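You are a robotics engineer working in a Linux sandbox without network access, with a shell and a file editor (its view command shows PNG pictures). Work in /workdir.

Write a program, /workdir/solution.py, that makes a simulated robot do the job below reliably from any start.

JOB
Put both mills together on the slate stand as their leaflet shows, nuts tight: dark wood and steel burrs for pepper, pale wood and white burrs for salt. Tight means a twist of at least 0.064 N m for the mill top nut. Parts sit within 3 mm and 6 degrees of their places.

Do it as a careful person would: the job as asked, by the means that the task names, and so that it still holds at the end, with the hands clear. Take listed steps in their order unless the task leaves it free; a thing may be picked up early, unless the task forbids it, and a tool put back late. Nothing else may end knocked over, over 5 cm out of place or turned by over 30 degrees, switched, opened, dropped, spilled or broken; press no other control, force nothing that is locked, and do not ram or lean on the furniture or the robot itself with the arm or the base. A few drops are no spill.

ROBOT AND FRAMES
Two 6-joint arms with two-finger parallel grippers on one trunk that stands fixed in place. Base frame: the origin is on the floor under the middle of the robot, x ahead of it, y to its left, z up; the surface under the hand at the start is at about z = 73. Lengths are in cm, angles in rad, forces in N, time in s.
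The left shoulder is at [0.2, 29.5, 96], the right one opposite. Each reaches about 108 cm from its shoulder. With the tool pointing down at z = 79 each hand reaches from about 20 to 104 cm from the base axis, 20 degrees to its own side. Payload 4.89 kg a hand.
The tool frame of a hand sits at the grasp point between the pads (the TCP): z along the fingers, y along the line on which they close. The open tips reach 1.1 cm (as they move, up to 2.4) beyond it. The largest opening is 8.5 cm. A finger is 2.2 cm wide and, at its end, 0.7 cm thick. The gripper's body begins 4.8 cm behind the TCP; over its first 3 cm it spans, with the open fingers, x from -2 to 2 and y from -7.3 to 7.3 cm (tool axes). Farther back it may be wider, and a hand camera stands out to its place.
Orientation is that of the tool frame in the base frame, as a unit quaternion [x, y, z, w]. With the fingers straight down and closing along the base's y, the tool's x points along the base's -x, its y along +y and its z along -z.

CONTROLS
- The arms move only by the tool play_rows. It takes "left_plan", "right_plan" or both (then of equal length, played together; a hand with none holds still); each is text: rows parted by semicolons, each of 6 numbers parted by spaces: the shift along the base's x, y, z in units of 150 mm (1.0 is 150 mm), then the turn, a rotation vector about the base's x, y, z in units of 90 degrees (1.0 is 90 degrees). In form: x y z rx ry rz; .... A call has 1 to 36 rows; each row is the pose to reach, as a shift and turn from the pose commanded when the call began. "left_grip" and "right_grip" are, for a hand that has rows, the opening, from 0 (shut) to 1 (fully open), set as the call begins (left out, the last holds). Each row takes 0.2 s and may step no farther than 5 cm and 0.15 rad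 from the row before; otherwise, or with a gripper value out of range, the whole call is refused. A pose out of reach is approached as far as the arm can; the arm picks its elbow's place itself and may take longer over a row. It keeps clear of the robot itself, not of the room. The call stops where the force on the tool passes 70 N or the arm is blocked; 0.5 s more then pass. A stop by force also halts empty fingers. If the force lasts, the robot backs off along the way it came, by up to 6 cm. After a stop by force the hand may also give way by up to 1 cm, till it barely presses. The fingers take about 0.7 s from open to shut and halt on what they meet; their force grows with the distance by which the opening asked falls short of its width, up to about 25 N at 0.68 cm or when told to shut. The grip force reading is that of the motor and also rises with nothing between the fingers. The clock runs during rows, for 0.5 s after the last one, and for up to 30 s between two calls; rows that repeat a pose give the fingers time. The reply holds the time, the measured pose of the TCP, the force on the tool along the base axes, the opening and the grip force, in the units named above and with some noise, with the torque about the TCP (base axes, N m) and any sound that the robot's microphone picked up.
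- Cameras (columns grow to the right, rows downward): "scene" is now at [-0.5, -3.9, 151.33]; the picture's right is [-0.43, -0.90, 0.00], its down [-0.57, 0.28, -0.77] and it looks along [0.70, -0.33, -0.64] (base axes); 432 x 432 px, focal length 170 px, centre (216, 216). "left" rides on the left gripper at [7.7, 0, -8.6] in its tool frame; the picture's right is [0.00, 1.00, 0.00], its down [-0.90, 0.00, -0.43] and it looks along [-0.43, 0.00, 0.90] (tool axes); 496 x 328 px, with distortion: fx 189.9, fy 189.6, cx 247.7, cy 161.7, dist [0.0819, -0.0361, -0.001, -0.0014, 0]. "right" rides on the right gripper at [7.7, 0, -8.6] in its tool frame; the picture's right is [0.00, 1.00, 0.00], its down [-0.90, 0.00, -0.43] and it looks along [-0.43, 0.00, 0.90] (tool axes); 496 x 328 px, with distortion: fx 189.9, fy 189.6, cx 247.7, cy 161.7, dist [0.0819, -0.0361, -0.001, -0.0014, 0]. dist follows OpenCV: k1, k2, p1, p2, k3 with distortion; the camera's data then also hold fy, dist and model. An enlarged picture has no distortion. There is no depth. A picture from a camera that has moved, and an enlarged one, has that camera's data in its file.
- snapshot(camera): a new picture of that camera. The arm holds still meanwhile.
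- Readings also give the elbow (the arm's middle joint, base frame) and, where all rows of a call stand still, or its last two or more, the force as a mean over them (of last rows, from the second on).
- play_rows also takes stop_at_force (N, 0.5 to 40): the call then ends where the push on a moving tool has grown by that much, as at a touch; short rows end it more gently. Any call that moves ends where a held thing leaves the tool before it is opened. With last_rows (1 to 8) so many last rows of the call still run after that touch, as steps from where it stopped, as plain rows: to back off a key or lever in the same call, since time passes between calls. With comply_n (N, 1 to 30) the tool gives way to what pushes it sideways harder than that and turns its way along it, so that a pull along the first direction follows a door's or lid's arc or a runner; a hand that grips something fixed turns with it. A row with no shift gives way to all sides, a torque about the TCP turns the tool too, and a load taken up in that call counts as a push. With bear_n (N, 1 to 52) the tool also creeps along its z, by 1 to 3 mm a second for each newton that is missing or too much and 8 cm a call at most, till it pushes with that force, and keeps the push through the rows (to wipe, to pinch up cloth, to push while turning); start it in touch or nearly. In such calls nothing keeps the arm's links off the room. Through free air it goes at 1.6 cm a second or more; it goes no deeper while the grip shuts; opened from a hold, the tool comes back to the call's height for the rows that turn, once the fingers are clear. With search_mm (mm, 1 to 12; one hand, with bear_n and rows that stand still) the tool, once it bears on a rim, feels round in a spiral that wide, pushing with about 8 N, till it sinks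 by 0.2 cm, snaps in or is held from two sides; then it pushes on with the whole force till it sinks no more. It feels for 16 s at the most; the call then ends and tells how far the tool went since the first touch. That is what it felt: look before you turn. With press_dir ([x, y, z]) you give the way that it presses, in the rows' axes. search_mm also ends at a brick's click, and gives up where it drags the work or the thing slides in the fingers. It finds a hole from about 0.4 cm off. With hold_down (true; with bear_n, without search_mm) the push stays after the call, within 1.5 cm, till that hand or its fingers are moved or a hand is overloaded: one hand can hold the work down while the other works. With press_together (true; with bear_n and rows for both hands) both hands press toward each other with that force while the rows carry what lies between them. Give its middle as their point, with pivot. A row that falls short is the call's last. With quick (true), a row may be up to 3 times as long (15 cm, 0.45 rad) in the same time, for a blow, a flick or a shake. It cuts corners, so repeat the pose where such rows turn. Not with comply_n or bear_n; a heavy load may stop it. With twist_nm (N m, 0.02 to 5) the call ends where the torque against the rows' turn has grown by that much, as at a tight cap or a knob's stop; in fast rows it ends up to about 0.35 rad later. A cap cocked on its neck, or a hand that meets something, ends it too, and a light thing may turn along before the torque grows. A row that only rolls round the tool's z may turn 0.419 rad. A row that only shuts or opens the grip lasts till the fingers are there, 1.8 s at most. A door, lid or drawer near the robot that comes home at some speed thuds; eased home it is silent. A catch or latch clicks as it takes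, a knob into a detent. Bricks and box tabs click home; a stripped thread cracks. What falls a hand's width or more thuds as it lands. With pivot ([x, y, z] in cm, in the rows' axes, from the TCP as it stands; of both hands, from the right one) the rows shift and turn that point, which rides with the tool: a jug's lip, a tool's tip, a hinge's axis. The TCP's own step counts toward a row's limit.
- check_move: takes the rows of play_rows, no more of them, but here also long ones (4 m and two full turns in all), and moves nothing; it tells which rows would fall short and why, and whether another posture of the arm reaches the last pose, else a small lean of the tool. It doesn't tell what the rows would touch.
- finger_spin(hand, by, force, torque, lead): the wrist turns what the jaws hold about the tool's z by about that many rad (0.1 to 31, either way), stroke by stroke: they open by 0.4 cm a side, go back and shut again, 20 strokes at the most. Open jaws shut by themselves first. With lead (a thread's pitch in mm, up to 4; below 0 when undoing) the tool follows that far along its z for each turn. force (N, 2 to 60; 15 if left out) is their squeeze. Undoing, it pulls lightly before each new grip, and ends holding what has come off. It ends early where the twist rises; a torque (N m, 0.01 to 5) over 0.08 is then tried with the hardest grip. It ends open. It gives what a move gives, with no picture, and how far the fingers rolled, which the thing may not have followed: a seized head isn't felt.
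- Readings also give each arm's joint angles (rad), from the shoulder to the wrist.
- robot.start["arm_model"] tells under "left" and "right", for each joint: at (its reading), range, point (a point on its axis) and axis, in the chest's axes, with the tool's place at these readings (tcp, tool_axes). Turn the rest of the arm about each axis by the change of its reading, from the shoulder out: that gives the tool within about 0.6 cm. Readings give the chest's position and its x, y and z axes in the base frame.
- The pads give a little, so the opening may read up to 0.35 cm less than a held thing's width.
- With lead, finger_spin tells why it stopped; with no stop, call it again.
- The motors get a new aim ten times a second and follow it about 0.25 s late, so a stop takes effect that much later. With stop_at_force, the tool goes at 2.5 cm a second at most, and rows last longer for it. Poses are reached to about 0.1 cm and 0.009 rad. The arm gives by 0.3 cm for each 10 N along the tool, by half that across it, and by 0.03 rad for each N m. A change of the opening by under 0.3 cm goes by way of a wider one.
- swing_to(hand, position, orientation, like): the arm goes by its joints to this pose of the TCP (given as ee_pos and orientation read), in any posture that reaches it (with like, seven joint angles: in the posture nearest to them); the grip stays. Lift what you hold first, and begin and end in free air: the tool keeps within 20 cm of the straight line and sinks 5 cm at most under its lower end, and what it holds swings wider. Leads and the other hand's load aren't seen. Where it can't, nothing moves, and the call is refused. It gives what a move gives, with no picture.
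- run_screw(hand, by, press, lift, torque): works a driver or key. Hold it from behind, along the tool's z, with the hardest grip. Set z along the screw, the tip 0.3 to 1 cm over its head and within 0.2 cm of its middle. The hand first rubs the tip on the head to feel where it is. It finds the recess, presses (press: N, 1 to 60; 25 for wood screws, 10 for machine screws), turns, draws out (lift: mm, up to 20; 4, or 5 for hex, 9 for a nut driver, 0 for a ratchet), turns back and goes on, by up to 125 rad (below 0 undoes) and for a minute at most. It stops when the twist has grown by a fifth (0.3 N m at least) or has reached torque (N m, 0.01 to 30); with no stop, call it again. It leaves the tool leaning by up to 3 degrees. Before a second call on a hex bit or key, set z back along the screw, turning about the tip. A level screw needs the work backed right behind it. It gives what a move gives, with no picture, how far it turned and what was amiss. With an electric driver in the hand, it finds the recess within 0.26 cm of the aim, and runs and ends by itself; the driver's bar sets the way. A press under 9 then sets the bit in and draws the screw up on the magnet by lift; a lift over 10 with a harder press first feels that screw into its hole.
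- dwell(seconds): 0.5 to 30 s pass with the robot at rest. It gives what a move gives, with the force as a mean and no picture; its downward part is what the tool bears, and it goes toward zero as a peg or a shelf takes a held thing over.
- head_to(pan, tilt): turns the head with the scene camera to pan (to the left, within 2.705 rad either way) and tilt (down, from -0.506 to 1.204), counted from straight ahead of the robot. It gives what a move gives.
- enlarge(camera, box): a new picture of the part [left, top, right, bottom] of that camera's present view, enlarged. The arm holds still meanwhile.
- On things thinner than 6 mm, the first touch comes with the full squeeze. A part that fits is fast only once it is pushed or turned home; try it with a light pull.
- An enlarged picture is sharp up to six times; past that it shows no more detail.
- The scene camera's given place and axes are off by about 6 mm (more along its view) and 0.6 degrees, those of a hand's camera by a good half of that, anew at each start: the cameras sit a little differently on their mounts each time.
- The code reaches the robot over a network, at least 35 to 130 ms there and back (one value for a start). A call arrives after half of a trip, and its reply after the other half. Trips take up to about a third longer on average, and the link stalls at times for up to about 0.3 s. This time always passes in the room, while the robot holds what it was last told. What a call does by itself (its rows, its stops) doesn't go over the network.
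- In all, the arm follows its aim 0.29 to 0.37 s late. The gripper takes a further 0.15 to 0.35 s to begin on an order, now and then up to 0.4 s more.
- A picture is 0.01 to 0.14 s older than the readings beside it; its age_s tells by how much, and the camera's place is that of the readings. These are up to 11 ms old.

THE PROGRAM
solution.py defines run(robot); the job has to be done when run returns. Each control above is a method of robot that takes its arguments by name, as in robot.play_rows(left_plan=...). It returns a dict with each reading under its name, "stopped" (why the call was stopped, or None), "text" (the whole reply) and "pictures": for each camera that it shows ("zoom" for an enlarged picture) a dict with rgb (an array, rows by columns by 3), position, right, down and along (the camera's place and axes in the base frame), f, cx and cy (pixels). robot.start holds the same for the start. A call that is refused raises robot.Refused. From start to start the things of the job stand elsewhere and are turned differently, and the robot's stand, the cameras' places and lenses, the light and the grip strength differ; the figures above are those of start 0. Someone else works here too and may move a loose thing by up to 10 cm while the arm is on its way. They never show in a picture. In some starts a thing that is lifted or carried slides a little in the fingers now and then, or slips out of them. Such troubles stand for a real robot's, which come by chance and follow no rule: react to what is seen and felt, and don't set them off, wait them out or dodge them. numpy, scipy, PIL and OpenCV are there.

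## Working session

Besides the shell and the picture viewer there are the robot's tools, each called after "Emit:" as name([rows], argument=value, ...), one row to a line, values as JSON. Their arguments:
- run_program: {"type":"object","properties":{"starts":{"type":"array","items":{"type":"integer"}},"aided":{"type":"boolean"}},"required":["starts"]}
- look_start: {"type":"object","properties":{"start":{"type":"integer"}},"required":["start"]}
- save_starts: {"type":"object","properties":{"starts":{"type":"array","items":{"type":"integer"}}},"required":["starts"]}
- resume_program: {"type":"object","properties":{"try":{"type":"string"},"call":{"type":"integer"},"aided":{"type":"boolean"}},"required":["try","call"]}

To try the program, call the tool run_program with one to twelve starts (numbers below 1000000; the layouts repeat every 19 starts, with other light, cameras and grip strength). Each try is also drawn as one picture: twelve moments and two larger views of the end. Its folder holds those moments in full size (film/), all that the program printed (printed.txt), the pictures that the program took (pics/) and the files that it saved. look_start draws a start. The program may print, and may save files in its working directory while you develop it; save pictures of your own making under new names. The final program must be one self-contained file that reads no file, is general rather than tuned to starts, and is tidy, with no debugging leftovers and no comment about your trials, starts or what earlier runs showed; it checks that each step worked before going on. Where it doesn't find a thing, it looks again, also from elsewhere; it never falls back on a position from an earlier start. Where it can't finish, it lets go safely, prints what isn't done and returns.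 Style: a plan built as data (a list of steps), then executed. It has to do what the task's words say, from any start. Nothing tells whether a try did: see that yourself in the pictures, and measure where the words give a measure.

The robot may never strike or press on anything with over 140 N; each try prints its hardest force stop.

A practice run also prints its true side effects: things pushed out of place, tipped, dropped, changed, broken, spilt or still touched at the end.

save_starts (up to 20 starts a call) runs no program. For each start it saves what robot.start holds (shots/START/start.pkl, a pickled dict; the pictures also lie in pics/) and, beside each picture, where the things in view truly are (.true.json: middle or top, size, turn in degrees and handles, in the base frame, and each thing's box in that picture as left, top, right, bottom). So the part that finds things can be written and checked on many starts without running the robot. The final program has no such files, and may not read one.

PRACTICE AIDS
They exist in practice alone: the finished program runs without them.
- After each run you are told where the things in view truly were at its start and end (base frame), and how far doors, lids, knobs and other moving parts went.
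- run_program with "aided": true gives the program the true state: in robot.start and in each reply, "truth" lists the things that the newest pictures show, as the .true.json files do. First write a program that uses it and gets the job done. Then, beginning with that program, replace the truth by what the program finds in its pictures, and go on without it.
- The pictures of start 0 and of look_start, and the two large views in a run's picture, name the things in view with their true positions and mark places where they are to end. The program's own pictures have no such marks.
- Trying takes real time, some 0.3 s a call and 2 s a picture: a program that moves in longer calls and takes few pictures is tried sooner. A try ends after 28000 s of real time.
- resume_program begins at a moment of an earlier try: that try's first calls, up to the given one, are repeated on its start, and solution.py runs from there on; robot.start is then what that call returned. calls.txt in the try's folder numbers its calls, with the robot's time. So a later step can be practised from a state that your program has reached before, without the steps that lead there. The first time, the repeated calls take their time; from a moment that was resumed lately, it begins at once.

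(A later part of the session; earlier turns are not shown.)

```bash
cd /workdir && ls && wc -l src/*.py devtail.py && cat build.sh && cat src/a_base.py src/b_shapes.py
```

```text
__pycache__
bench0.pkl
bench1.pkl
bench11.pkl
bench13.pkl
bench15.pkl
bench16.pkl
bench18.pkl
bench2.pkl
bench3.pkl
bench4.pkl
bench5.pkl
bench6.pkl
bench7.pkl
bench9.pkl
build.sh
dev.py
devtail.py
e1.py
e2.py
e3.py
e4.py
e5.py
e6.py
e7.py
e8.py
layouts.py
lib0.py
mont.py
mounts.pkl
pics
runs
shots
sol_012.py
solution.py
src
start0
t1.py
t10.py
t11.py
t12.py
t13.py
t14.py
t15.py
t16.py
t17.py
t18.py
t19.py
t2.py
t20.py
t21.py
t22.py
t3.py
t4.py
t5.py
t5b.py
t6.py
t7.py
t8.py
t9.py
tools.py
   53 src/a_base.py
  209 src/b_shapes.py
  227 src/c_vision.py
  406 src/d_scene.py
  248 src/e_reach.py
   96 src/f_hand.py
  404 src/g_job.py
   58 devtail.py
 1701 total
#!/bin/sh
# build.sh [dev [extra]]
cd /workdir; cat src/*.py > solution.py
[ "$1" = dev ] && cat devtail.py $2 >> solution.py
python -m py_compile solution.py && wc -l solution.py
"""Put the pepper mill and the salt mill together on their slate stand.

Lengths are in cm and angles in rad, in the robot's base frame.
"""
import contextlib
import itertools
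from dataclasses import dataclass

import cv2
import numpy as np
from scipy.optimize import least_squares
from scipy.spatial.transform import Rotation

TABLE = 73.0
UP = np.array([0.0, 0.0, 1.0])
rad = np.radians


class Stuck(Exception):
    """A step cannot go on as planned."""


class Lost(Exception):
    """Trying again would not help."""


def turn(axis, angle):
    return Rotation.from_rotvec(np.asarray(axis, float) * angle).as_matrix()


def unit(v):
    return v / (np.linalg.norm(v, axis=-1, keepdims=True) + 1e-12)


def heading(yaw):
    return np.array([np.cos(yaw), np.sin(yaw), 0.0])


def wrap(angle, period=2 * np.pi):
    return (angle + period / 2) % period - period / 2


def angle_between(a, b):
    return float(np.arccos(np.clip(unit(a) @ unit(b), -1, 1)))


def flat_distance(a, b):
    return float(np.hypot(a[0] - b[0], a[1] - b[1]))


def grid(*axes):
    return np.stack(np.meshgrid(*axes, indexing="ij"), -1).reshape(-1, len(axes))


# ---------------------------------------------------------------- shapes

class Turned:
    """A part with an axis. Its outline has rows (radius, height, edge strength) and runs
    outward along the bottom, up the outside and back over the top."""

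    CELL = 0.02
    speckled = False

    def __init__(self, *outline, barrels=None):
        rows = np.array(outline, float)
        self.r, self.z, self.strength = rows.T
        self.radius, self.height = self.r.max(), self.z.max()
        self.views = {}
        self.barrels = barrels or [(self.radius, 0, self.height)]
        self.side = np.roll(rows[:, :2], -1, 0) - rows[:, :2]
        self.normal = unit(self.side[:, ::-1] * [1, -1])
        outer = (np.maximum(self.normal[:, 0], np.roll(self.normal[:, 0], 1)) > 0.05) & (self.z > 0)
        self.against_ground = np.where(outer, 1.0, self.strength)
        solid = np.zeros((int(self.height / self.CELL) + 9, int(self.radius / self.CELL) + 5), np.uint8)
        corners = np.round(rows[:, :2] / self.CELL).astype(np.int32) + [0, 4]
        cv2.fillPoly(solid, [corners], 1)
        self.solid = cv2.erode(solid, np.ones((5, 5), np.uint8)).astype(bool)

    def _frame(self, origin, frame, eye):
        """Axes with z along the part and x toward the eye, and the eye in these axes."""
        axis = frame[:, 2]
        offset = eye - origin
        across = unit(offset - (offset @ axis) * axis + 1e-6 * frame[:, 0])
        axes = np.array([across, axis[[1, 2, 0]] * across[[2, 0, 1]] - axis[[2, 0, 1]] * across[[1, 2, 0]], axis])
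        return axes, axes @ offset

    def _unhidden(self, points, eye):
        reach = np.hypot(2 * self.radius, self.height)
        steps = 0.05 + reach * np.linspace(0, 1, 36) ** 1.6
        probe = points[:, None] + unit(eye - points)[:, None] * steps[:, None]
        row = np.clip(probe[..., 2] / self.CELL + 4.5, 0, self.solid.shape[0] - 1).astype(int)
        col = np.clip(np.hypot(probe[..., 0], probe[..., 1]) / self.CELL + 0.5, 0, self.solid.shape[1] - 1).astype(int)
        return ~self.solid[row, col].any(1)

    def _facing(self, cos, eye):
        return self.normal[:, :1] * (eye[0] * cos - self.r[:, None]) + self.normal[:, 1:] * (eye[2] - self.z[:, None])

    def edges(self, origin, frame, eye, count=40):
        """The rims and the silhouette as the eye sees them: points, length vectors and strengths."""
        axes, eye = self._frame(origin, frame, eye)
        view = round(np.arctan2(eye[0], eye[2]) * 50), round(np.log(np.linalg.norm(eye)) * 8), count
        if view not in self.views:
            eye = np.exp(view[1] / 8) * turn((0, 1, 0), view[0] / 50)[:, 2]
            self.views[view] = [np.float32(values) for values in self._edges(eye, count)]
        points, along, strengths = self.views[view]
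        return origin + points @ axes, along @ axes, strengths

    def _edges(self, eye, count):
        phi = (np.arange(count) + 0.5) * 2 * np.pi / count
        front = self._facing(np.cos(phi), eye) > 0
        before = np.roll(front, 1, 0)
        strength = np.where(front != before, self.against_ground[:, None], self.strength[:, None] * front)
        strength[self.r == 0] = 0
        i, k = np.nonzero(strength)
        points = [np.c_[self.r[i] * np.cos(phi[k]), self.r[i] * np.sin(phi[k]), self.z[i]]]
        along = [np.c_[-np.sin(phi[k]), np.cos(phi[k]), 0 * k] * (self.r[i] * 2 * np.pi / count)[:, None]]
        strengths = [strength[i, k]]
        for j, ((nr, nz), (dr, dz)) in enumerate(zip(self.normal, self.side)):
            if nr < 0.05:
                continue
            cos = (self.r[j] - nz * (eye[2] - self.z[j]) / nr) / max(eye[0], 1e-6)
            if abs(cos) < 1:
                n = int(np.ceil(np.hypot(dr, dz) * count / 12))
                share = (np.arange(n) + 0.5) / n
                for sin in np.sqrt(1 - cos ** 2) * np.array([1, -1]):
                    r = self.r[j] + dr * share
                    points.append(np.c_[r * cos, r * sin, self.z[j] + dz * share])
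                    along.append(np.tile(np.array([dr * cos, dr * sin, dz]) / n, (n, 1)))
                    strengths.append(np.ones(n))
        points, along, strengths = map(np.concatenate, (points, along, strengths))
        seen = self._unhidden(points, eye)
        return points[seen], along[seen], strengths[seen]

    def surface(self, origin, frame, eye, count=24):
        """Points of the faces that the eye sees, with their normals and the areas they show."""
        axes, eye = self._frame(origin, frame, eye)
        phi = (np.arange(count) + 0.5) * 2 * np.pi / count
        length = np.linalg.norm(self.side, axis=1)
        pieces = np.ceil(length / 0.4).astype(int)
        j = np.repeat(np.arange(len(pieces)), pieces)
        share = np.concatenate([(np.arange(n) + 0.5) / n for n in pieces])
        r, z = self.r[j] + self.side[j, 0] * share, self.z[j] + self.side[j, 1] * share
        ring = np.c_[np.cos(phi), np.sin(phi), 0 * phi]
        points = (r[:, None, None] * ring + z[:, None, None] * UP).reshape(-1, 3)
        normals = (self.normal[j, 0, None, None] * ring + self.normal[j, 1, None, None] * UP).reshape(-1, 3)
        area = np.repeat(r * length[j] / pieces[j], count) * (normals * unit(eye - points)).sum(1)
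        seen = (area > 0) & self._unhidden(points, eye)
        return origin + points[seen] @ axes, normals[seen] @ axes, area[seen]

    def distance(self, points):
        """From points in the part's own axes to the barrels (radius, bottom, top) that enclose it."""
        out, gaps = np.hypot(points[..., 0], points[..., 1]), []
        for radius, low, high in self.barrels:
            a, b = out - radius, np.abs(points[..., 2] - (low + high) / 2) - (high - low) / 2
            gaps.append(np.hypot(a.clip(0), b.clip(0)) + np.maximum(a, b).clip(None, 0))
        return np.min(gaps, 0)

    def hull(self, shrink=0.0):
        """Points all over these barrels."""
        points = []
        for radius, low, high in self.barrels:
            angles = np.linspace(0, 2 * np.pi, int(4 + 4 * radius), endpoint=False)
            for z in np.linspace(low + shrink, high - shrink, int(2 + (high - low) / 1.5)):
                points += [max(radius - shrink, 0) * heading(a) + z * UP for a in angles]
        return np.array(points)

    def drop(self, axis):
        """How far the part reaches below the middle of its bottom when its axis points this way."""
        return float(np.max(self.r * np.hypot(axis[0], axis[1]) - self.z * axis[2]))


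class Coil(Turned):
    """A spring. It has no clean edges, so it is known by speckle inside its outline and calm outside."""

    speckled = True

    def __init__(self, radius, height):
        super().__init__((0, 0, 0), (radius, 0, 0), (radius, height, 0), (0, height, 0))
        self.layers = [(Turned((0, 0, 0), (radius + grow, 0, 0), (radius + grow, height + 2 * grow, 0),
                               (0, height + 2 * grow, 0)), grow, share)
                       for grow, share in ((-0.32, 0.3), (-0.12, 0.7), (0.16, -0.6), (0.34, -0.4))]
        for layer, _, _ in self.layers:
            layer.against_ground[:] = 1

    def _edges(self, eye, count):
        outlines = []
        for layer, grow, share in self.layers:
            points, along, _ = layer._edges(eye + grow * UP, count)
            strength = share * (2 * np.pi * self.radius + 2 * self.height) / np.linalg.norm(along, axis=1).sum()
            outlines.append((points - grow * UP, along, np.full(len(points), strength)))
        return tuple(map(np.concatenate, zip(*outlines)))


class Outline:
    """Straight edges, as chains of corners in the thing's own axes, and the blocks (lists of planes) it fills."""

    speckled = False

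    def __init__(self, *chains, blocks=(), step=0.4):
        points, along = [], []
        for chain in chains:
            for a, b in itertools.pairwise(np.array(chain, float)):
                n = int(np.ceil(np.linalg.norm(b - a) / step))
                points.append(a + np.outer((np.arange(n) + 0.5) / n, b - a))
                along.append(np.tile((b - a) / n, (n, 1)))
        self.points, self.along = np.concatenate(points), np.concatenate(along)
        self.blocks = [np.array(planes, float) for planes in blocks]
        self.radius, self.height = np.hypot(*self.points[:, :2].T).max(), self.points[:, 2].max()

    def edges(self, origin, frame, eye, count=None):
        return origin + self.points @ frame.T, self.along @ frame.T, np.ones(len(self.points))

    def hull(self):
        return np.r_[self.points, self.points * (1, 1, 0)]

    def distance(self, points):
        return np.min([(points @ planes[:, :3].T - planes[:, 3]).max(-1) for planes in self.blocks], 0)


def box(length, width, height, x=0.0):
    return [(1, 0, 0, x + length / 2), (-1, 0, 0, length / 2 - x), (0, 1, 0, width / 2), (0, -1, 0, width / 2),
            (0, 0, 1, height)]


def rectangle(length, width, z=0.0, x=0.0):
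    return [(x + a * length / 2, b * width / 2, z) for a, b in ((1, 1), (-1, 1), (-1, -1), (1, -1), (1, 1))]


def circle(radius, z=0.0, x=0.0):
    return [(x + radius * np.cos(a), radius * np.sin(a), z) for a in np.linspace(0, 2 * np.pi, 33)]


FOOT = Turned((1.6, 0, 1), (2.5, 0, 0.5), (2.5, 1.55, 1), (1.87, 1.55, 1), (1.85, 1.0, 0.4), (0.68, 1.0, 1),
              (0.66, 0.8, 1), (1.55, 0.8, 0.4))
SHAFT = Turned((0, 0, 0), (0.45, 0, 0), (0.45, 1.0, 0), (1.0, 1.0, 0.3), (0.63, 2.1, 0.6), (0.3, 2.1, 0.3),
               (0.3, 13.1, 0), (0.15, 13.3, 0), (0, 13.3, 0), barrels=[(0.55, 0, 1), (1, 1, 2.1), (0.3, 2.1, 13.3)])
RING = Turned((1.3, 0, 1), (1.8, 0, 0.5), (1.8, 1.2, 1), (1.2, 1.2, 1), (1.1, 0.6, 0))
SPRING = Coil(0.57, 2.2)
BODY = Turned((1.9, 0, 1), (2.5, 0, 0.5), (2.5, 1.0, 0), (2.15, 1.5, 0), (2.38, 2.2, 0), (2.15, 3.4, 0), (2.0, 4.5, 0),
              (2.15, 5.8, 0), (2.38, 7.0, 0), (2.38, 7.6, 1), (1.35, 7.6, 1), (1.3, 1.0, 0.5), (1.9, 1.0, 0.3))
BEARING = Turned((0.65, 0, 0.6), (1.22, 0, 0.6), (1.22, 0.8, 0.3), (1.6, 0.8, 0.6), (1.6, 1.7, 0.7), (0.35, 1.7, 1),
                 (0.35, 0.4, 0.3))
HEAD = Turned((1.7, 0, 1), (2.15, 0, 0.5), (2.1, 0.5, 0), (2.43, 1.4, 0), (2.35, 2.3, 0), (1.8, 3.0, 0),
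              (1.25, 3.4, 0.4), (0.35, 3.4, 1), (0.35, 1.4, 0.5), (0.7, 1.0, 0.4), (1.7, 1.0, 0.3))
NUT = Turned((0.33, 0, 1), (0.97, 0, 0.5), (0.97, 1.25, 0), (0.7, 1.5, 0), (0, 1.6, 0), (0, 1.0, 0), (0.3, 1.0, 0))


BOSS_X, STAND_TOP, BOSS_TOP, HOLDER_TOP, HOLE_X = 4.6, 2.4, 3.2, 1.6, 3.5
SOCKET = Outline(rectangle(0.88, 0.88), step=0.11)
BOSS = Outline(rectangle(0.88, 0.88), circle(1.42), step=0.22)
STAND_PLAN = Outline(rectangle(18.4, 9.6), *(circle(1.5, 0, x)[::-1] for x in (-BOSS_X, BOSS_X)))
STAND = Outline(rectangle(18.36, 9.56, STAND_TOP - 0.05),
                blocks=[box(18.4, 9.6, STAND_TOP), box(3, 3, BOSS_TOP, BOSS_X), box(3, 3, BOSS_TOP, -BOSS_X)])
BARE_STAND = Outline(rectangle(18.36, 9.56, STAND_TOP - 0.05), *(circle(1.45, BOSS_TOP, x) for x in (-BOSS_X, BOSS_X)))
HOLDER_PLAN = Outline(rectangle(15, 4))
HOLDER = Outline(rectangle(15, 4, HOLDER_TOP), blocks=[box(15, 4, HOLDER_TOP), box(0.6, 0.6, 3, -HOLE_X)])
LEAFLET_PLAN = Outline([(0, -21, 0), (0, 21, 0)], [(0, 27, 0), (0, 21.3, 0)], [(0, -21.3, 0), (0, -27, 0)])
LEAFLET = Outline([(12, -21, 21.5), (0, -21, 0.58), (0, 21, 0.58), (12, 21, 21.5)], step=0.8,
                  blocks=[[(-0.867, 0, 0.498, 0.4), (-1, 0, 0, 0.1), (0, 1, 0, 21.1), (0, -1, 0, 21.1), (0, 0, 1, 27),
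                           (1, 0, 0, 30)]])
WALL = Outline([(-25, 0, 0), (25, 0, 0)], blocks=[[(0, 1, 0, 0.05)]])
```

```bash
cd /workdir && cat src/e_reach.py src/f_hand.py
```

```text
# ---------------------------------------------------------------- where the right hand can go
# A pose is (x, y, z, yaw, tilt). At tilt 0 the fingers point down; above 0 the camera is on top.
# A load is the held part, given in the tool's axes.

SHOULDER = np.array([6.0, -42.0, 96.0])
HOME = np.array([55.0, -20.0, 108.0, 0.0, 0.0])
EYE, EYE_TILT = np.array([7.7, 0.0, -8.6]), rad(25.4)
EYE_AXES = turn((0, 1, 0), -EYE_TILT) @ turn(UP, np.pi / 2)
PAD = 1.1           # half the width of a finger
GAPE = 1.2          # by which the fingers open wider than a part
BACK = 6.5          # from which the fingers approach a part
LIFT = 3.0          # by which a part is raised before it is carried
HEADROOM = 8.3      # above the table, at which the hand passes over every loose part
YAWS = rad(np.arange(-220, 221, 5))
STEEPEST = rad(76)  # the largest tilt with which a part is put on a mill
TILTS = rad(sorted(np.arange(-50, 66, 5), key=abs))


def frames_of(poses):
    (cy, ct), (sy, st) = np.cos(poses[..., 3:].T), np.sin(poses[..., 3:].T)
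    return np.array([[-cy * ct, -sy * ct, st], [-sy, cy, 0 * sy], [-cy * st, -sy * st, -ct]]).T


def poses_at(point, held, yaws, tilts):
    """The poses that bring a point of the tool to a point in the room."""
    angles = grid(np.atleast_1d(yaws), np.atleast_1d(tilts))
    poses = np.c_[np.zeros((len(angles), 3)), angles]
    poses[:, :3] = point - frames_of(poses) @ held
    return poses


def shifted(poses, shift):
    return poses + np.concatenate([shift, 0 * np.asarray(shift)[..., :2]], -1)


def tip_reach(width):
    return np.sqrt(5.75 ** 2 - (width / 2 - 0.55) ** 2) - 3.3


def hand_balls(width):
    """Balls (x, y, z, radius) that cover the gripper and its camera."""
    finger = [(x, 0.35, -0.35, 0.35) for x in (-0.75, 0, 0.75)] + [(x, y, 0, 0) for x in (-PAD, PAD) for y in (0, 0.7)]
    finger += [(x, 0.7, z, 0.72) for x in (-0.45, 0.45) for z in (-1.2, -2.2, -3.2)]
    finger += [(0, 1.2, -4.1, 1.15), (-0.4, 1.9, -5.1, 1.25), (0.4, 1.9, -5.1, 1.25)]
    finger = np.array(finger) + (0, width / 2, tip_reach(width), 0)
    side = np.r_[finger, [(0, 3.6 + width / 4, -5.6, 1.6), (0, 5.2, -7.8, 2.0), (0, 2.2, -7, 2.1), (0, 3.2, -9.6, 2.4)]]
    middle = [(0, 0, -7, 2.1), (8.1, 0, -10, 3.0), (4.8, 0, -12, 2.4), (-4.2, 0, -10.2, 2.7)]
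    middle += [(0, 0, z, 4.4) for z in (-12, -15)] + [(0, 0, z, 4.8) for z in (-18.5, -22, -26.2)]
    return np.r_[side, side * (1, -1, 1, 1), middle]


def arm_balls(poses, frames):
    """Centres and radii of balls round the wrist and the forearm, and whether the joints allow each pose."""
    wrist = poses[:, :3] - 24.2 * frames[..., 2] - SHOULDER
    out = np.maximum(np.hypot(wrist[:, 0], wrist[:, 1]), 14)
    pan = np.arctan2(wrist[:, 1], wrist[:, 0]) - np.arcsin(13.4 / out)
    ahead = np.c_[np.cos(pan), np.sin(pan), 0 * pan]
    across = np.cross(UP, ahead)
    link = np.cross(across, frames[..., 2])
    joint = wrist + 10 * unit(link)
    forward = (joint * ahead).sum(1)
    span = np.hypot(forward, joint[:, 2])
    slope = np.arctan2(joint[:, 2], forward) + np.arccos(((span + (42.5 ** 2 - 39.2 ** 2) / span) / 85).clip(-1, 1))
    elbow = 42.5 * (np.cos(slope)[:, None] * ahead + np.sin(slope)[:, None] * UP)
    roll = np.arctan2(-(frames[..., 1] * link).sum(1), (frames[..., 0] * link).sum(1))
    roll = pan - poses[:, 3] + wrap(roll - pan + poses[:, 3])
    allowed = (np.linalg.norm(link, axis=1) > 0.35) & (span > 24) & (span < 79.5) & (forward > 12) & (np.abs(roll) < 2.9)
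    end = joint - 12.7 * across
    centres = [(wrist + joint) / 2, joint + unit(link), *(joint - way * across for way in (0, 5, 10, 14.7))]
    centres += [end + (elbow - end) * share for share in np.linspace(0.1, 0.9, 7)] + [elbow]
    return SHOULDER + np.stack(centres, 1), np.array([4.8] * 13 + [6.5]), allowed


def gaps(poses, width, things, load=None):
    """For each pose, how far the arm stays from the table, from the rest of the robot and from each thing."""
    shape, poses = poses.shape[:-1], poses.reshape(-1, 5)
    frames, balls = frames_of(poses), hand_balls(width)
    if load:
        balls = np.r_[balls, np.insert(load.origin + load.shape.hull() @ load.frame.T, 3, 0, axis=1)]
    centres, radii, allowed = arm_balls(poses, frames)
    hand = poses[:, None, :3] + balls[:, :3] @ frames.transpose(0, 2, 1)
    robot = np.minimum(hand[..., 0] - 16, 40 - hand[..., 1]) - balls[:, 3]
    centres, radii = np.concatenate([hand, centres], 1), np.r_[balls[:, 3], radii]
    found = [(centres[..., 2] - TABLE - radii).min(1), np.where(allowed, robot.min(1), -9)]
    low, high = centres.min(0), centres.max(0)
    for thing in things:
        apart = np.linalg.norm(thing.middle.clip(low, high) - thing.middle, axis=1) - radii
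        near = apart < (np.hypot(thing.shape.radius, thing.shape.height / 2) + 2 if thing.kind else np.inf)
        found.append((thing.distance(centres[:, near]) - radii[near]).min(1, initial=9))
    return np.stack(found, -1).reshape(*shape, -1)


def crowding(room):
    """A cost that grows as the gaps close, and has no bound where one is too small."""
    return np.where(room.min(-1) < 0.1, np.inf, ((1.3 - room).clip(0) ** 2).sum(-1))


def route(start, goal, width, things, load=None):
    """The lowest clear way from one pose to another: up, across and down, if need be by way of the table's middle."""
    room, heights = gaps(np.array([start, goal]), width, things, load), np.array([start[2], goal[2]])
    needed = np.minimum(room.min(0) - 0.1, 1.5)
    lowest = max(heights[room[:, 0] < HEADROOM] + HEADROOM - room[room[:, 0] < HEADROOM, 0], default=heights.min())
    for detour, top in itertools.product((0, 0.3, 1), np.arange(lowest, 122, 1.5)):
        ends = [shifted(pose, UP * max(top - pose[2], 0)) for pose in (start, goal)]
        inner = [shifted(pose, detour * (HOME[:3] - pose[:3]) * (1, 1, 0)) for pose in ends if detour]
        corners = [start, ends[0], *inner, ends[1], goal]
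        legs = (np.linspace(a, b, int(np.linalg.norm((b - a) * (1, 1, 1, 15, 15)) / 0.7) + 2)
                for a, b in itertools.pairwise(corners))
        if all((gaps(leg, width, things, load) >= needed).all() for leg in legs):
            return corners[1:]
    raise Stuck("there is no clear way for the hand")


def viewpoints(point, size, wishes, things, blinds, width, load=None):
    """Clear poses from which the camera sees a point, near to the wished (yaw, elevation, distance) and unlike each other."""
    chosen = []
    for yaw, elevation, distance in wishes:
        aim = EYE + distance * EYE_AXES @ unit(np.array([0, -0.1, 1]))
        tilt = elevation - np.pi / 2 + EYE_TILT - 0.1
        poses = np.concatenate([poses_at(point, EYE + (aim - EYE) * far, YAWS[::2], tilt + rad([0, 12, 25]))
                                for far in (1, 1.4, 1.9)])
        sight = poses[:, :3] + frames_of(poses) @ EYE - point
        line = point + sight[:, None] * np.linspace(0.05, 0.8, 24)[:, None]
        hidden = sum((1 - thing.distance(line).min(1) / size).clip(0, 2) for thing in blinds)
        cost = np.abs(poses[:, 3] - yaw) + 2 * (poses[:, 4] - tilt) + np.linalg.norm(sight, axis=1) / distance + 2 * hidden
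        for _, other in chosen:
            cost += 6 * (0.7 - np.arccos((unit(sight) @ other).clip(-1, 1))).clip(0)
        room = gaps(poses, width, things, load)
        cost[(room.min(1) < 1.8) | (room[:, 0] < HEADROOM)] = np.inf
        best = np.argmin(cost)
        if np.isfinite(cost[best]):
            chosen.append((poses[best], unit(sight[best])))
    return [pose for pose, _ in chosen]


def seating(part, frame, depth):
    """The load that a part makes for a tool turned this way, and the length along which the pads then hold it.

    The fingers reach at most by depth past the place where they grip."""
    kind, tip = part.kind, tip_reach(part.kind.width)
    axis, up = part.axis @ frame, frame[2]
    touch = grid(np.arange(-1, 1.01, 0.1), [0], np.arange(tip - depth, tip + 0.5, 0.05))
    origins = touch - axis * np.mean(kind.band)
    line = origins[:, None] + np.linspace(*kind.band, 12)[:, None] * axis
    inside = np.minimum(PAD - np.abs(line[..., 0]), 1.9 - np.abs(line[..., 2] - tip + 1.9))
    held = np.minimum((inside / 0.3).clip(0, 1).mean(1) * np.ptp(kind.band), 2.0)
    corners = np.array([(-PAD, 0, tip), (PAD, 0, tip)]) - origins[:, None]
    allowed = (corners @ up).min(1) + part.shape.drop(part.axis) >= 0.17
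    if -axis[2] > np.cos(STEEPEST):
        allowed &= (corners @ axis).min(1) >= kind.reach
    wanted = np.array([0, 0, tip - 2.0])
    best = np.argmax(np.where(allowed, held - 0.03 * np.linalg.norm(touch - wanted, axis=1), -9))
    return Thing(part.shape, origins[best], frame.T @ part.frame, kind), held[best] * allowed[best]


def pitch_of(load):
    """The tilt of the tool at which its load stands upright."""
    return float(np.arctan2(load.axis[0], -load.axis[2]))


@dataclass
class Grasp:
    cost: float
    part: Thing
    load: Thing
    pose: np.ndarray
    back: np.ndarray  # the direction from which the fingers come


def clearest(part, load, yaws, tilt, things):
    """The least crowded way of taking a part as this load, coming along the fingers or from above."""
    width = part.kind.width
    poses = poses_at(part.origin, load.origin, yaws, tilt)
    cost = 0.3 * crowding(gaps(poses, width, [thing for thing in things if thing is not part]))
    poses, cost = poses[np.isfinite(cost)], cost[np.isfinite(cost)]
    if not len(poses):
        return None
    backs = np.stack([-frames_of(poses)[..., 2], np.tile(UP, (len(poses), 1))])
    ways = shifted(poses[:, None], backs[:, :, None] * np.linspace(0, BACK, 5)[:, None])
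    room = gaps(ways, width + GAPE, things)[..., 1:]
    cost = cost + crowding(room.min(2)) + 0.08 * np.abs(poses[:, 3]) + np.array([[0], [0.3]])
    cost[:, room[1, :, :3].min((1, 2)) < 0.05] = np.inf
    way, best = np.unravel_index(np.argmin(cost), cost.shape)
    load.frame = frames_of(poses[best]).T @ part.frame
    return Grasp(cost[way, best], part, load, poses[best], backs[way, best]) if np.isfinite(cost[way, best]) else None


def grasps(part, things):
    """For each way of holding a part, the best way of taking it so. Fingertips alone are tried where it is crowded."""
    level = abs(part.axis[2]) > 0.995
    sides = [YAWS] if level else [np.arctan2(part.axis[1], part.axis[0]) + np.pi * np.array(k) for k in ((0, -2, 2), (-1, 1))]
    for tilt, yaws in itertools.product(TILTS, sides):
        for depth, price in ((3.0, 0.0), (0.35, 0.4)):
            load, held = seating(part, frames_of(np.r_[0, 0, 0, yaws[0], tilt]), depth)
            grasp = held > 0.25 and clearest(part, load, yaws, tilt, things)
            if grasp:
                roomy = grasp.cost < 1.8
                grasp.cost += price + 2 * abs(tilt) + 0.4 / held
                yield grasp
                if roomy:
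                    break


def in_the_way(part, bench):
    """The loose parts that keep the fingers from this one."""
    movable = [other for other in bench.loose if other.sure and other is not part and other.shape is not SHAFT]
    grasp = min(grasps(part, bench.solids(movable)), key=lambda grasp: grasp.cost, default=None)
    if not grasp:
        return []
    way = shifted(grasp.pose, np.linspace(0, BACK, 5)[:, None] * grasp.back)
    return [other for other, gap in zip(movable, gaps(way, part.kind.width + GAPE, movable).min(0)[2:]) if gap < 0.5]


def release(load, seat, things, yaws=YAWS[::3]):
    """The best pose in which to let a load go over its seat, after lowering it upright: (cost, pose)."""
    kind = load.kind
    rises = np.r_[np.arange(max(TABLE + ROD_TIP + 2 - seat[2], 4), 0.4, -0.5), 0.3, 0.15, 0]
    poses = shifted(poses_at(seat, load.origin, yaws, pitch_of(load))[:, None], rises[:, None] * UP)
    room = np.minimum(*(gaps(poses, width, things) for width in (kind.width, kind.width + GAPE)))
    cost = crowding(np.minimum.accumulate(room, 1)) + 0.08 * np.abs(poses[..., 3]) + 0.2 * rises
    cost += np.where(rises > kind.fall, np.inf, np.where(rises > 0, 1.5 - 1.2 * (kind.fall > 1), 0))
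    best = np.unravel_index(np.argmin(cost), cost.shape)
    return cost[best], poses[best]


def free_spot(near, things):
    """A place on the table, close by and easy to reach, with room all round."""
    spots = grid(np.arange(42, 76, 2.0), np.arange(-36, 9, 2.0), [TABLE])
    room = np.min([np.minimum(thing.distance(spots + UP), thing.distance(spots + 9 * UP) - 4) for thing in things], 0)
    return spots[np.argmax(room.clip(None, 11) - 0.08 * np.linalg.norm(spots - near, axis=1))]


def setting_down(load, spot, things):
    """The best pose in which to put a load on the table, as near to upright as the hand allows: (cost, pose)."""
    lean = rad(load.kind.rests[0]) if load.shape is SHAFT else 0.0
    poses = poses_at(spot, load.middle, YAWS[::3], TILTS)
    frames, width = frames_of(poses), load.kind.width
    axes = frames @ load.axis
    rest = np.array([load.shape.drop(axis) + axis[2] * load.shape.height / 2 for axis in axes])
    tips = poses[:, 2] + frames[:, 2, 2] * tip_reach(width) - PAD * np.abs(frames[:, 2, 0])
    poses[:, 2] += np.maximum(rest, TABLE + 0.16 - tips)
    lift = shifted(poses[:, None], np.linspace(0, LIFT, 2)[:, None] * UP)
    room = np.minimum(*(gaps(lift, opening, things) for opening in (width, width + GAPE)))
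    cost = crowding(room.min(1)) + 0.08 * np.abs(poses[:, 3]) + 6 * np.abs(np.arccos(axes[:, 2].clip(-1, 1)) - lean)
    best = np.argmin(cost)
    return cost[best], poses[best]


# ---------------------------------------------------------------- the right hand

def row(shift, spin=(0, 0, 0)):
    return " ".join(f"{value:.5f}" for value in np.r_[np.divide(shift, 15), np.divide(spin, np.pi / 2)])


class Hand:
    """The right arm: its readings, its moves and its camera."""

    def __init__(self, robot):
        self.robot = robot
        self.part = self.load = None  # the part last taken, and how it sits in the tool while it is held
        self.mount = np.zeros(6)
        self.read(robot.start)

    def read(self, reply):
        self.reply = reply
        self.place = np.array(reply["right_ee_pos"], float)
        self.frame = Rotation.from_quat(reply["right_orientation"]).as_matrix()
        self.width, self.squeeze = reply["right_width"], reply["right_grip_force"]
        self.time = reply["t"]
        self.stopped = reply["stopped"]
        joints = reply["right_joint angles"]
        about = joints[0] - joints[-1]
        yaw = about + wrap(np.arctan2(-self.frame[0, 1], self.frame[1, 1]) - about)
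        self.pose = np.r_[self.place, yaw, np.arctan2(self.frame[2, 0], -self.frame[2, 2])]

    def holds(self, kind):
        return -0.45 < self.width - kind.width < 0.3 and self.squeeze > 3

    def carried(self):
        """The load in the room's axes."""
        return Thing(self.load.shape, self.place + self.frame @ self.load.origin, self.frame @ self.load.frame,
                     self.load.kind)

    def play(self, poses, **options):
        spins = Rotation.from_matrix(frames_of(poses) @ self.frame.T).as_rotvec()
        rows = "; ".join(row(pose[:3] - self.place, spin) for pose, spin in zip(poses, spins))
        self.read(self.robot.play_rows(right_plan=rows, **options))
        if self.load and ("left the tool" in (self.stopped or "") or not self.holds(self.load.kind)):
            held, self.load = self.carried(), None
            self.part.origin, self.part.frame = held.origin, held.frame
            raise Stuck(f"the {held.kind.name} slipped out of the fingers")

    def move(self, goal):
        """Go straight through free air, easing in and out."""
        start, change = self.pose, goal - self.pose
        size = max(np.linalg.norm(change[:3]) / (1.8 if self.load else 2.8), np.linalg.norm(change[3:]) / 0.085)
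        calls = int(np.ceil(size / 30))
        for call in range(calls if size > 0.06 else 0):
            steps = np.linspace(0, 1, int(size / calls) + 4)[1:]
            shares = (call + np.r_[steps * steps * (3 - 2 * steps), 1, 1]) / calls
            self.play(start + shares[:, None] * change)
            if self.stopped:
                raise Stuck(f"a move was cut short ({self.stopped})")
        if np.linalg.norm((self.pose - goal) * (1, 1, 1, 15, 15)) > 1:
            raise Stuck("the arm did not reach its pose")

    def aim(self, goal, point=np.zeros(3)):
        """Bring a point of the tool as exactly as the arm can to where this pose has it."""
        wanted = goal[:3] + frames_of(goal) @ point
        for attempt in range(7):
            miss = wanted - self.place - self.frame @ point
            if np.hypot(*miss[:2]) < 0.035 + 0.006 * attempt and abs(miss[2]) < 0.15:
                break
            self.play(np.array([goal] * 3))

    def feel(self, goal, force, step=0.25):
        """Go slowly straight on, up to a touch. Tells whether there was one."""
        start, change = self.pose, goal - self.pose
        count = int(np.linalg.norm(change * (1, 1, 1, 10, 10)) / step) + 1
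        poses = start + np.linspace(0, 1, count + 1)[1:, None] * change
        for first in range(0, count, 34):
            these = poses[first:first + 34]
            self.play(np.r_[these, these[-1:]], stop_at_force=force)
            if self.stopped:
                return True
        return False

    def grip(self, width):
        """Set the opening. Whatever was held is let go."""
        self.load = None
        self.read(self.robot.play_rows(right_plan=row((0, 0, 0)), right_grip=float(np.clip(width / 8.5, 0, 1))))

    def enlarge(self, box):
        return Picture(self.robot.enlarge(camera="right", box=box)["pictures"]["zoom"], self.mount)

    def picture(self, point, size):
        """An enlarged picture that shows everything within size of a point."""
        x, y, depth = ((point - self.place) @ self.frame - EYE) @ EYE_AXES
        whole = np.array([496, 328])
        half = np.clip(190 * size / depth, 27.4, 160) * whole / whole[1]
        middle = np.clip(whole / 2 + 190 * np.array([x, y]) / depth - (0, 2), half, whole - half)
        return self.enlarge([int(round(value)) for value in np.r_[middle - half, middle + half]])
```

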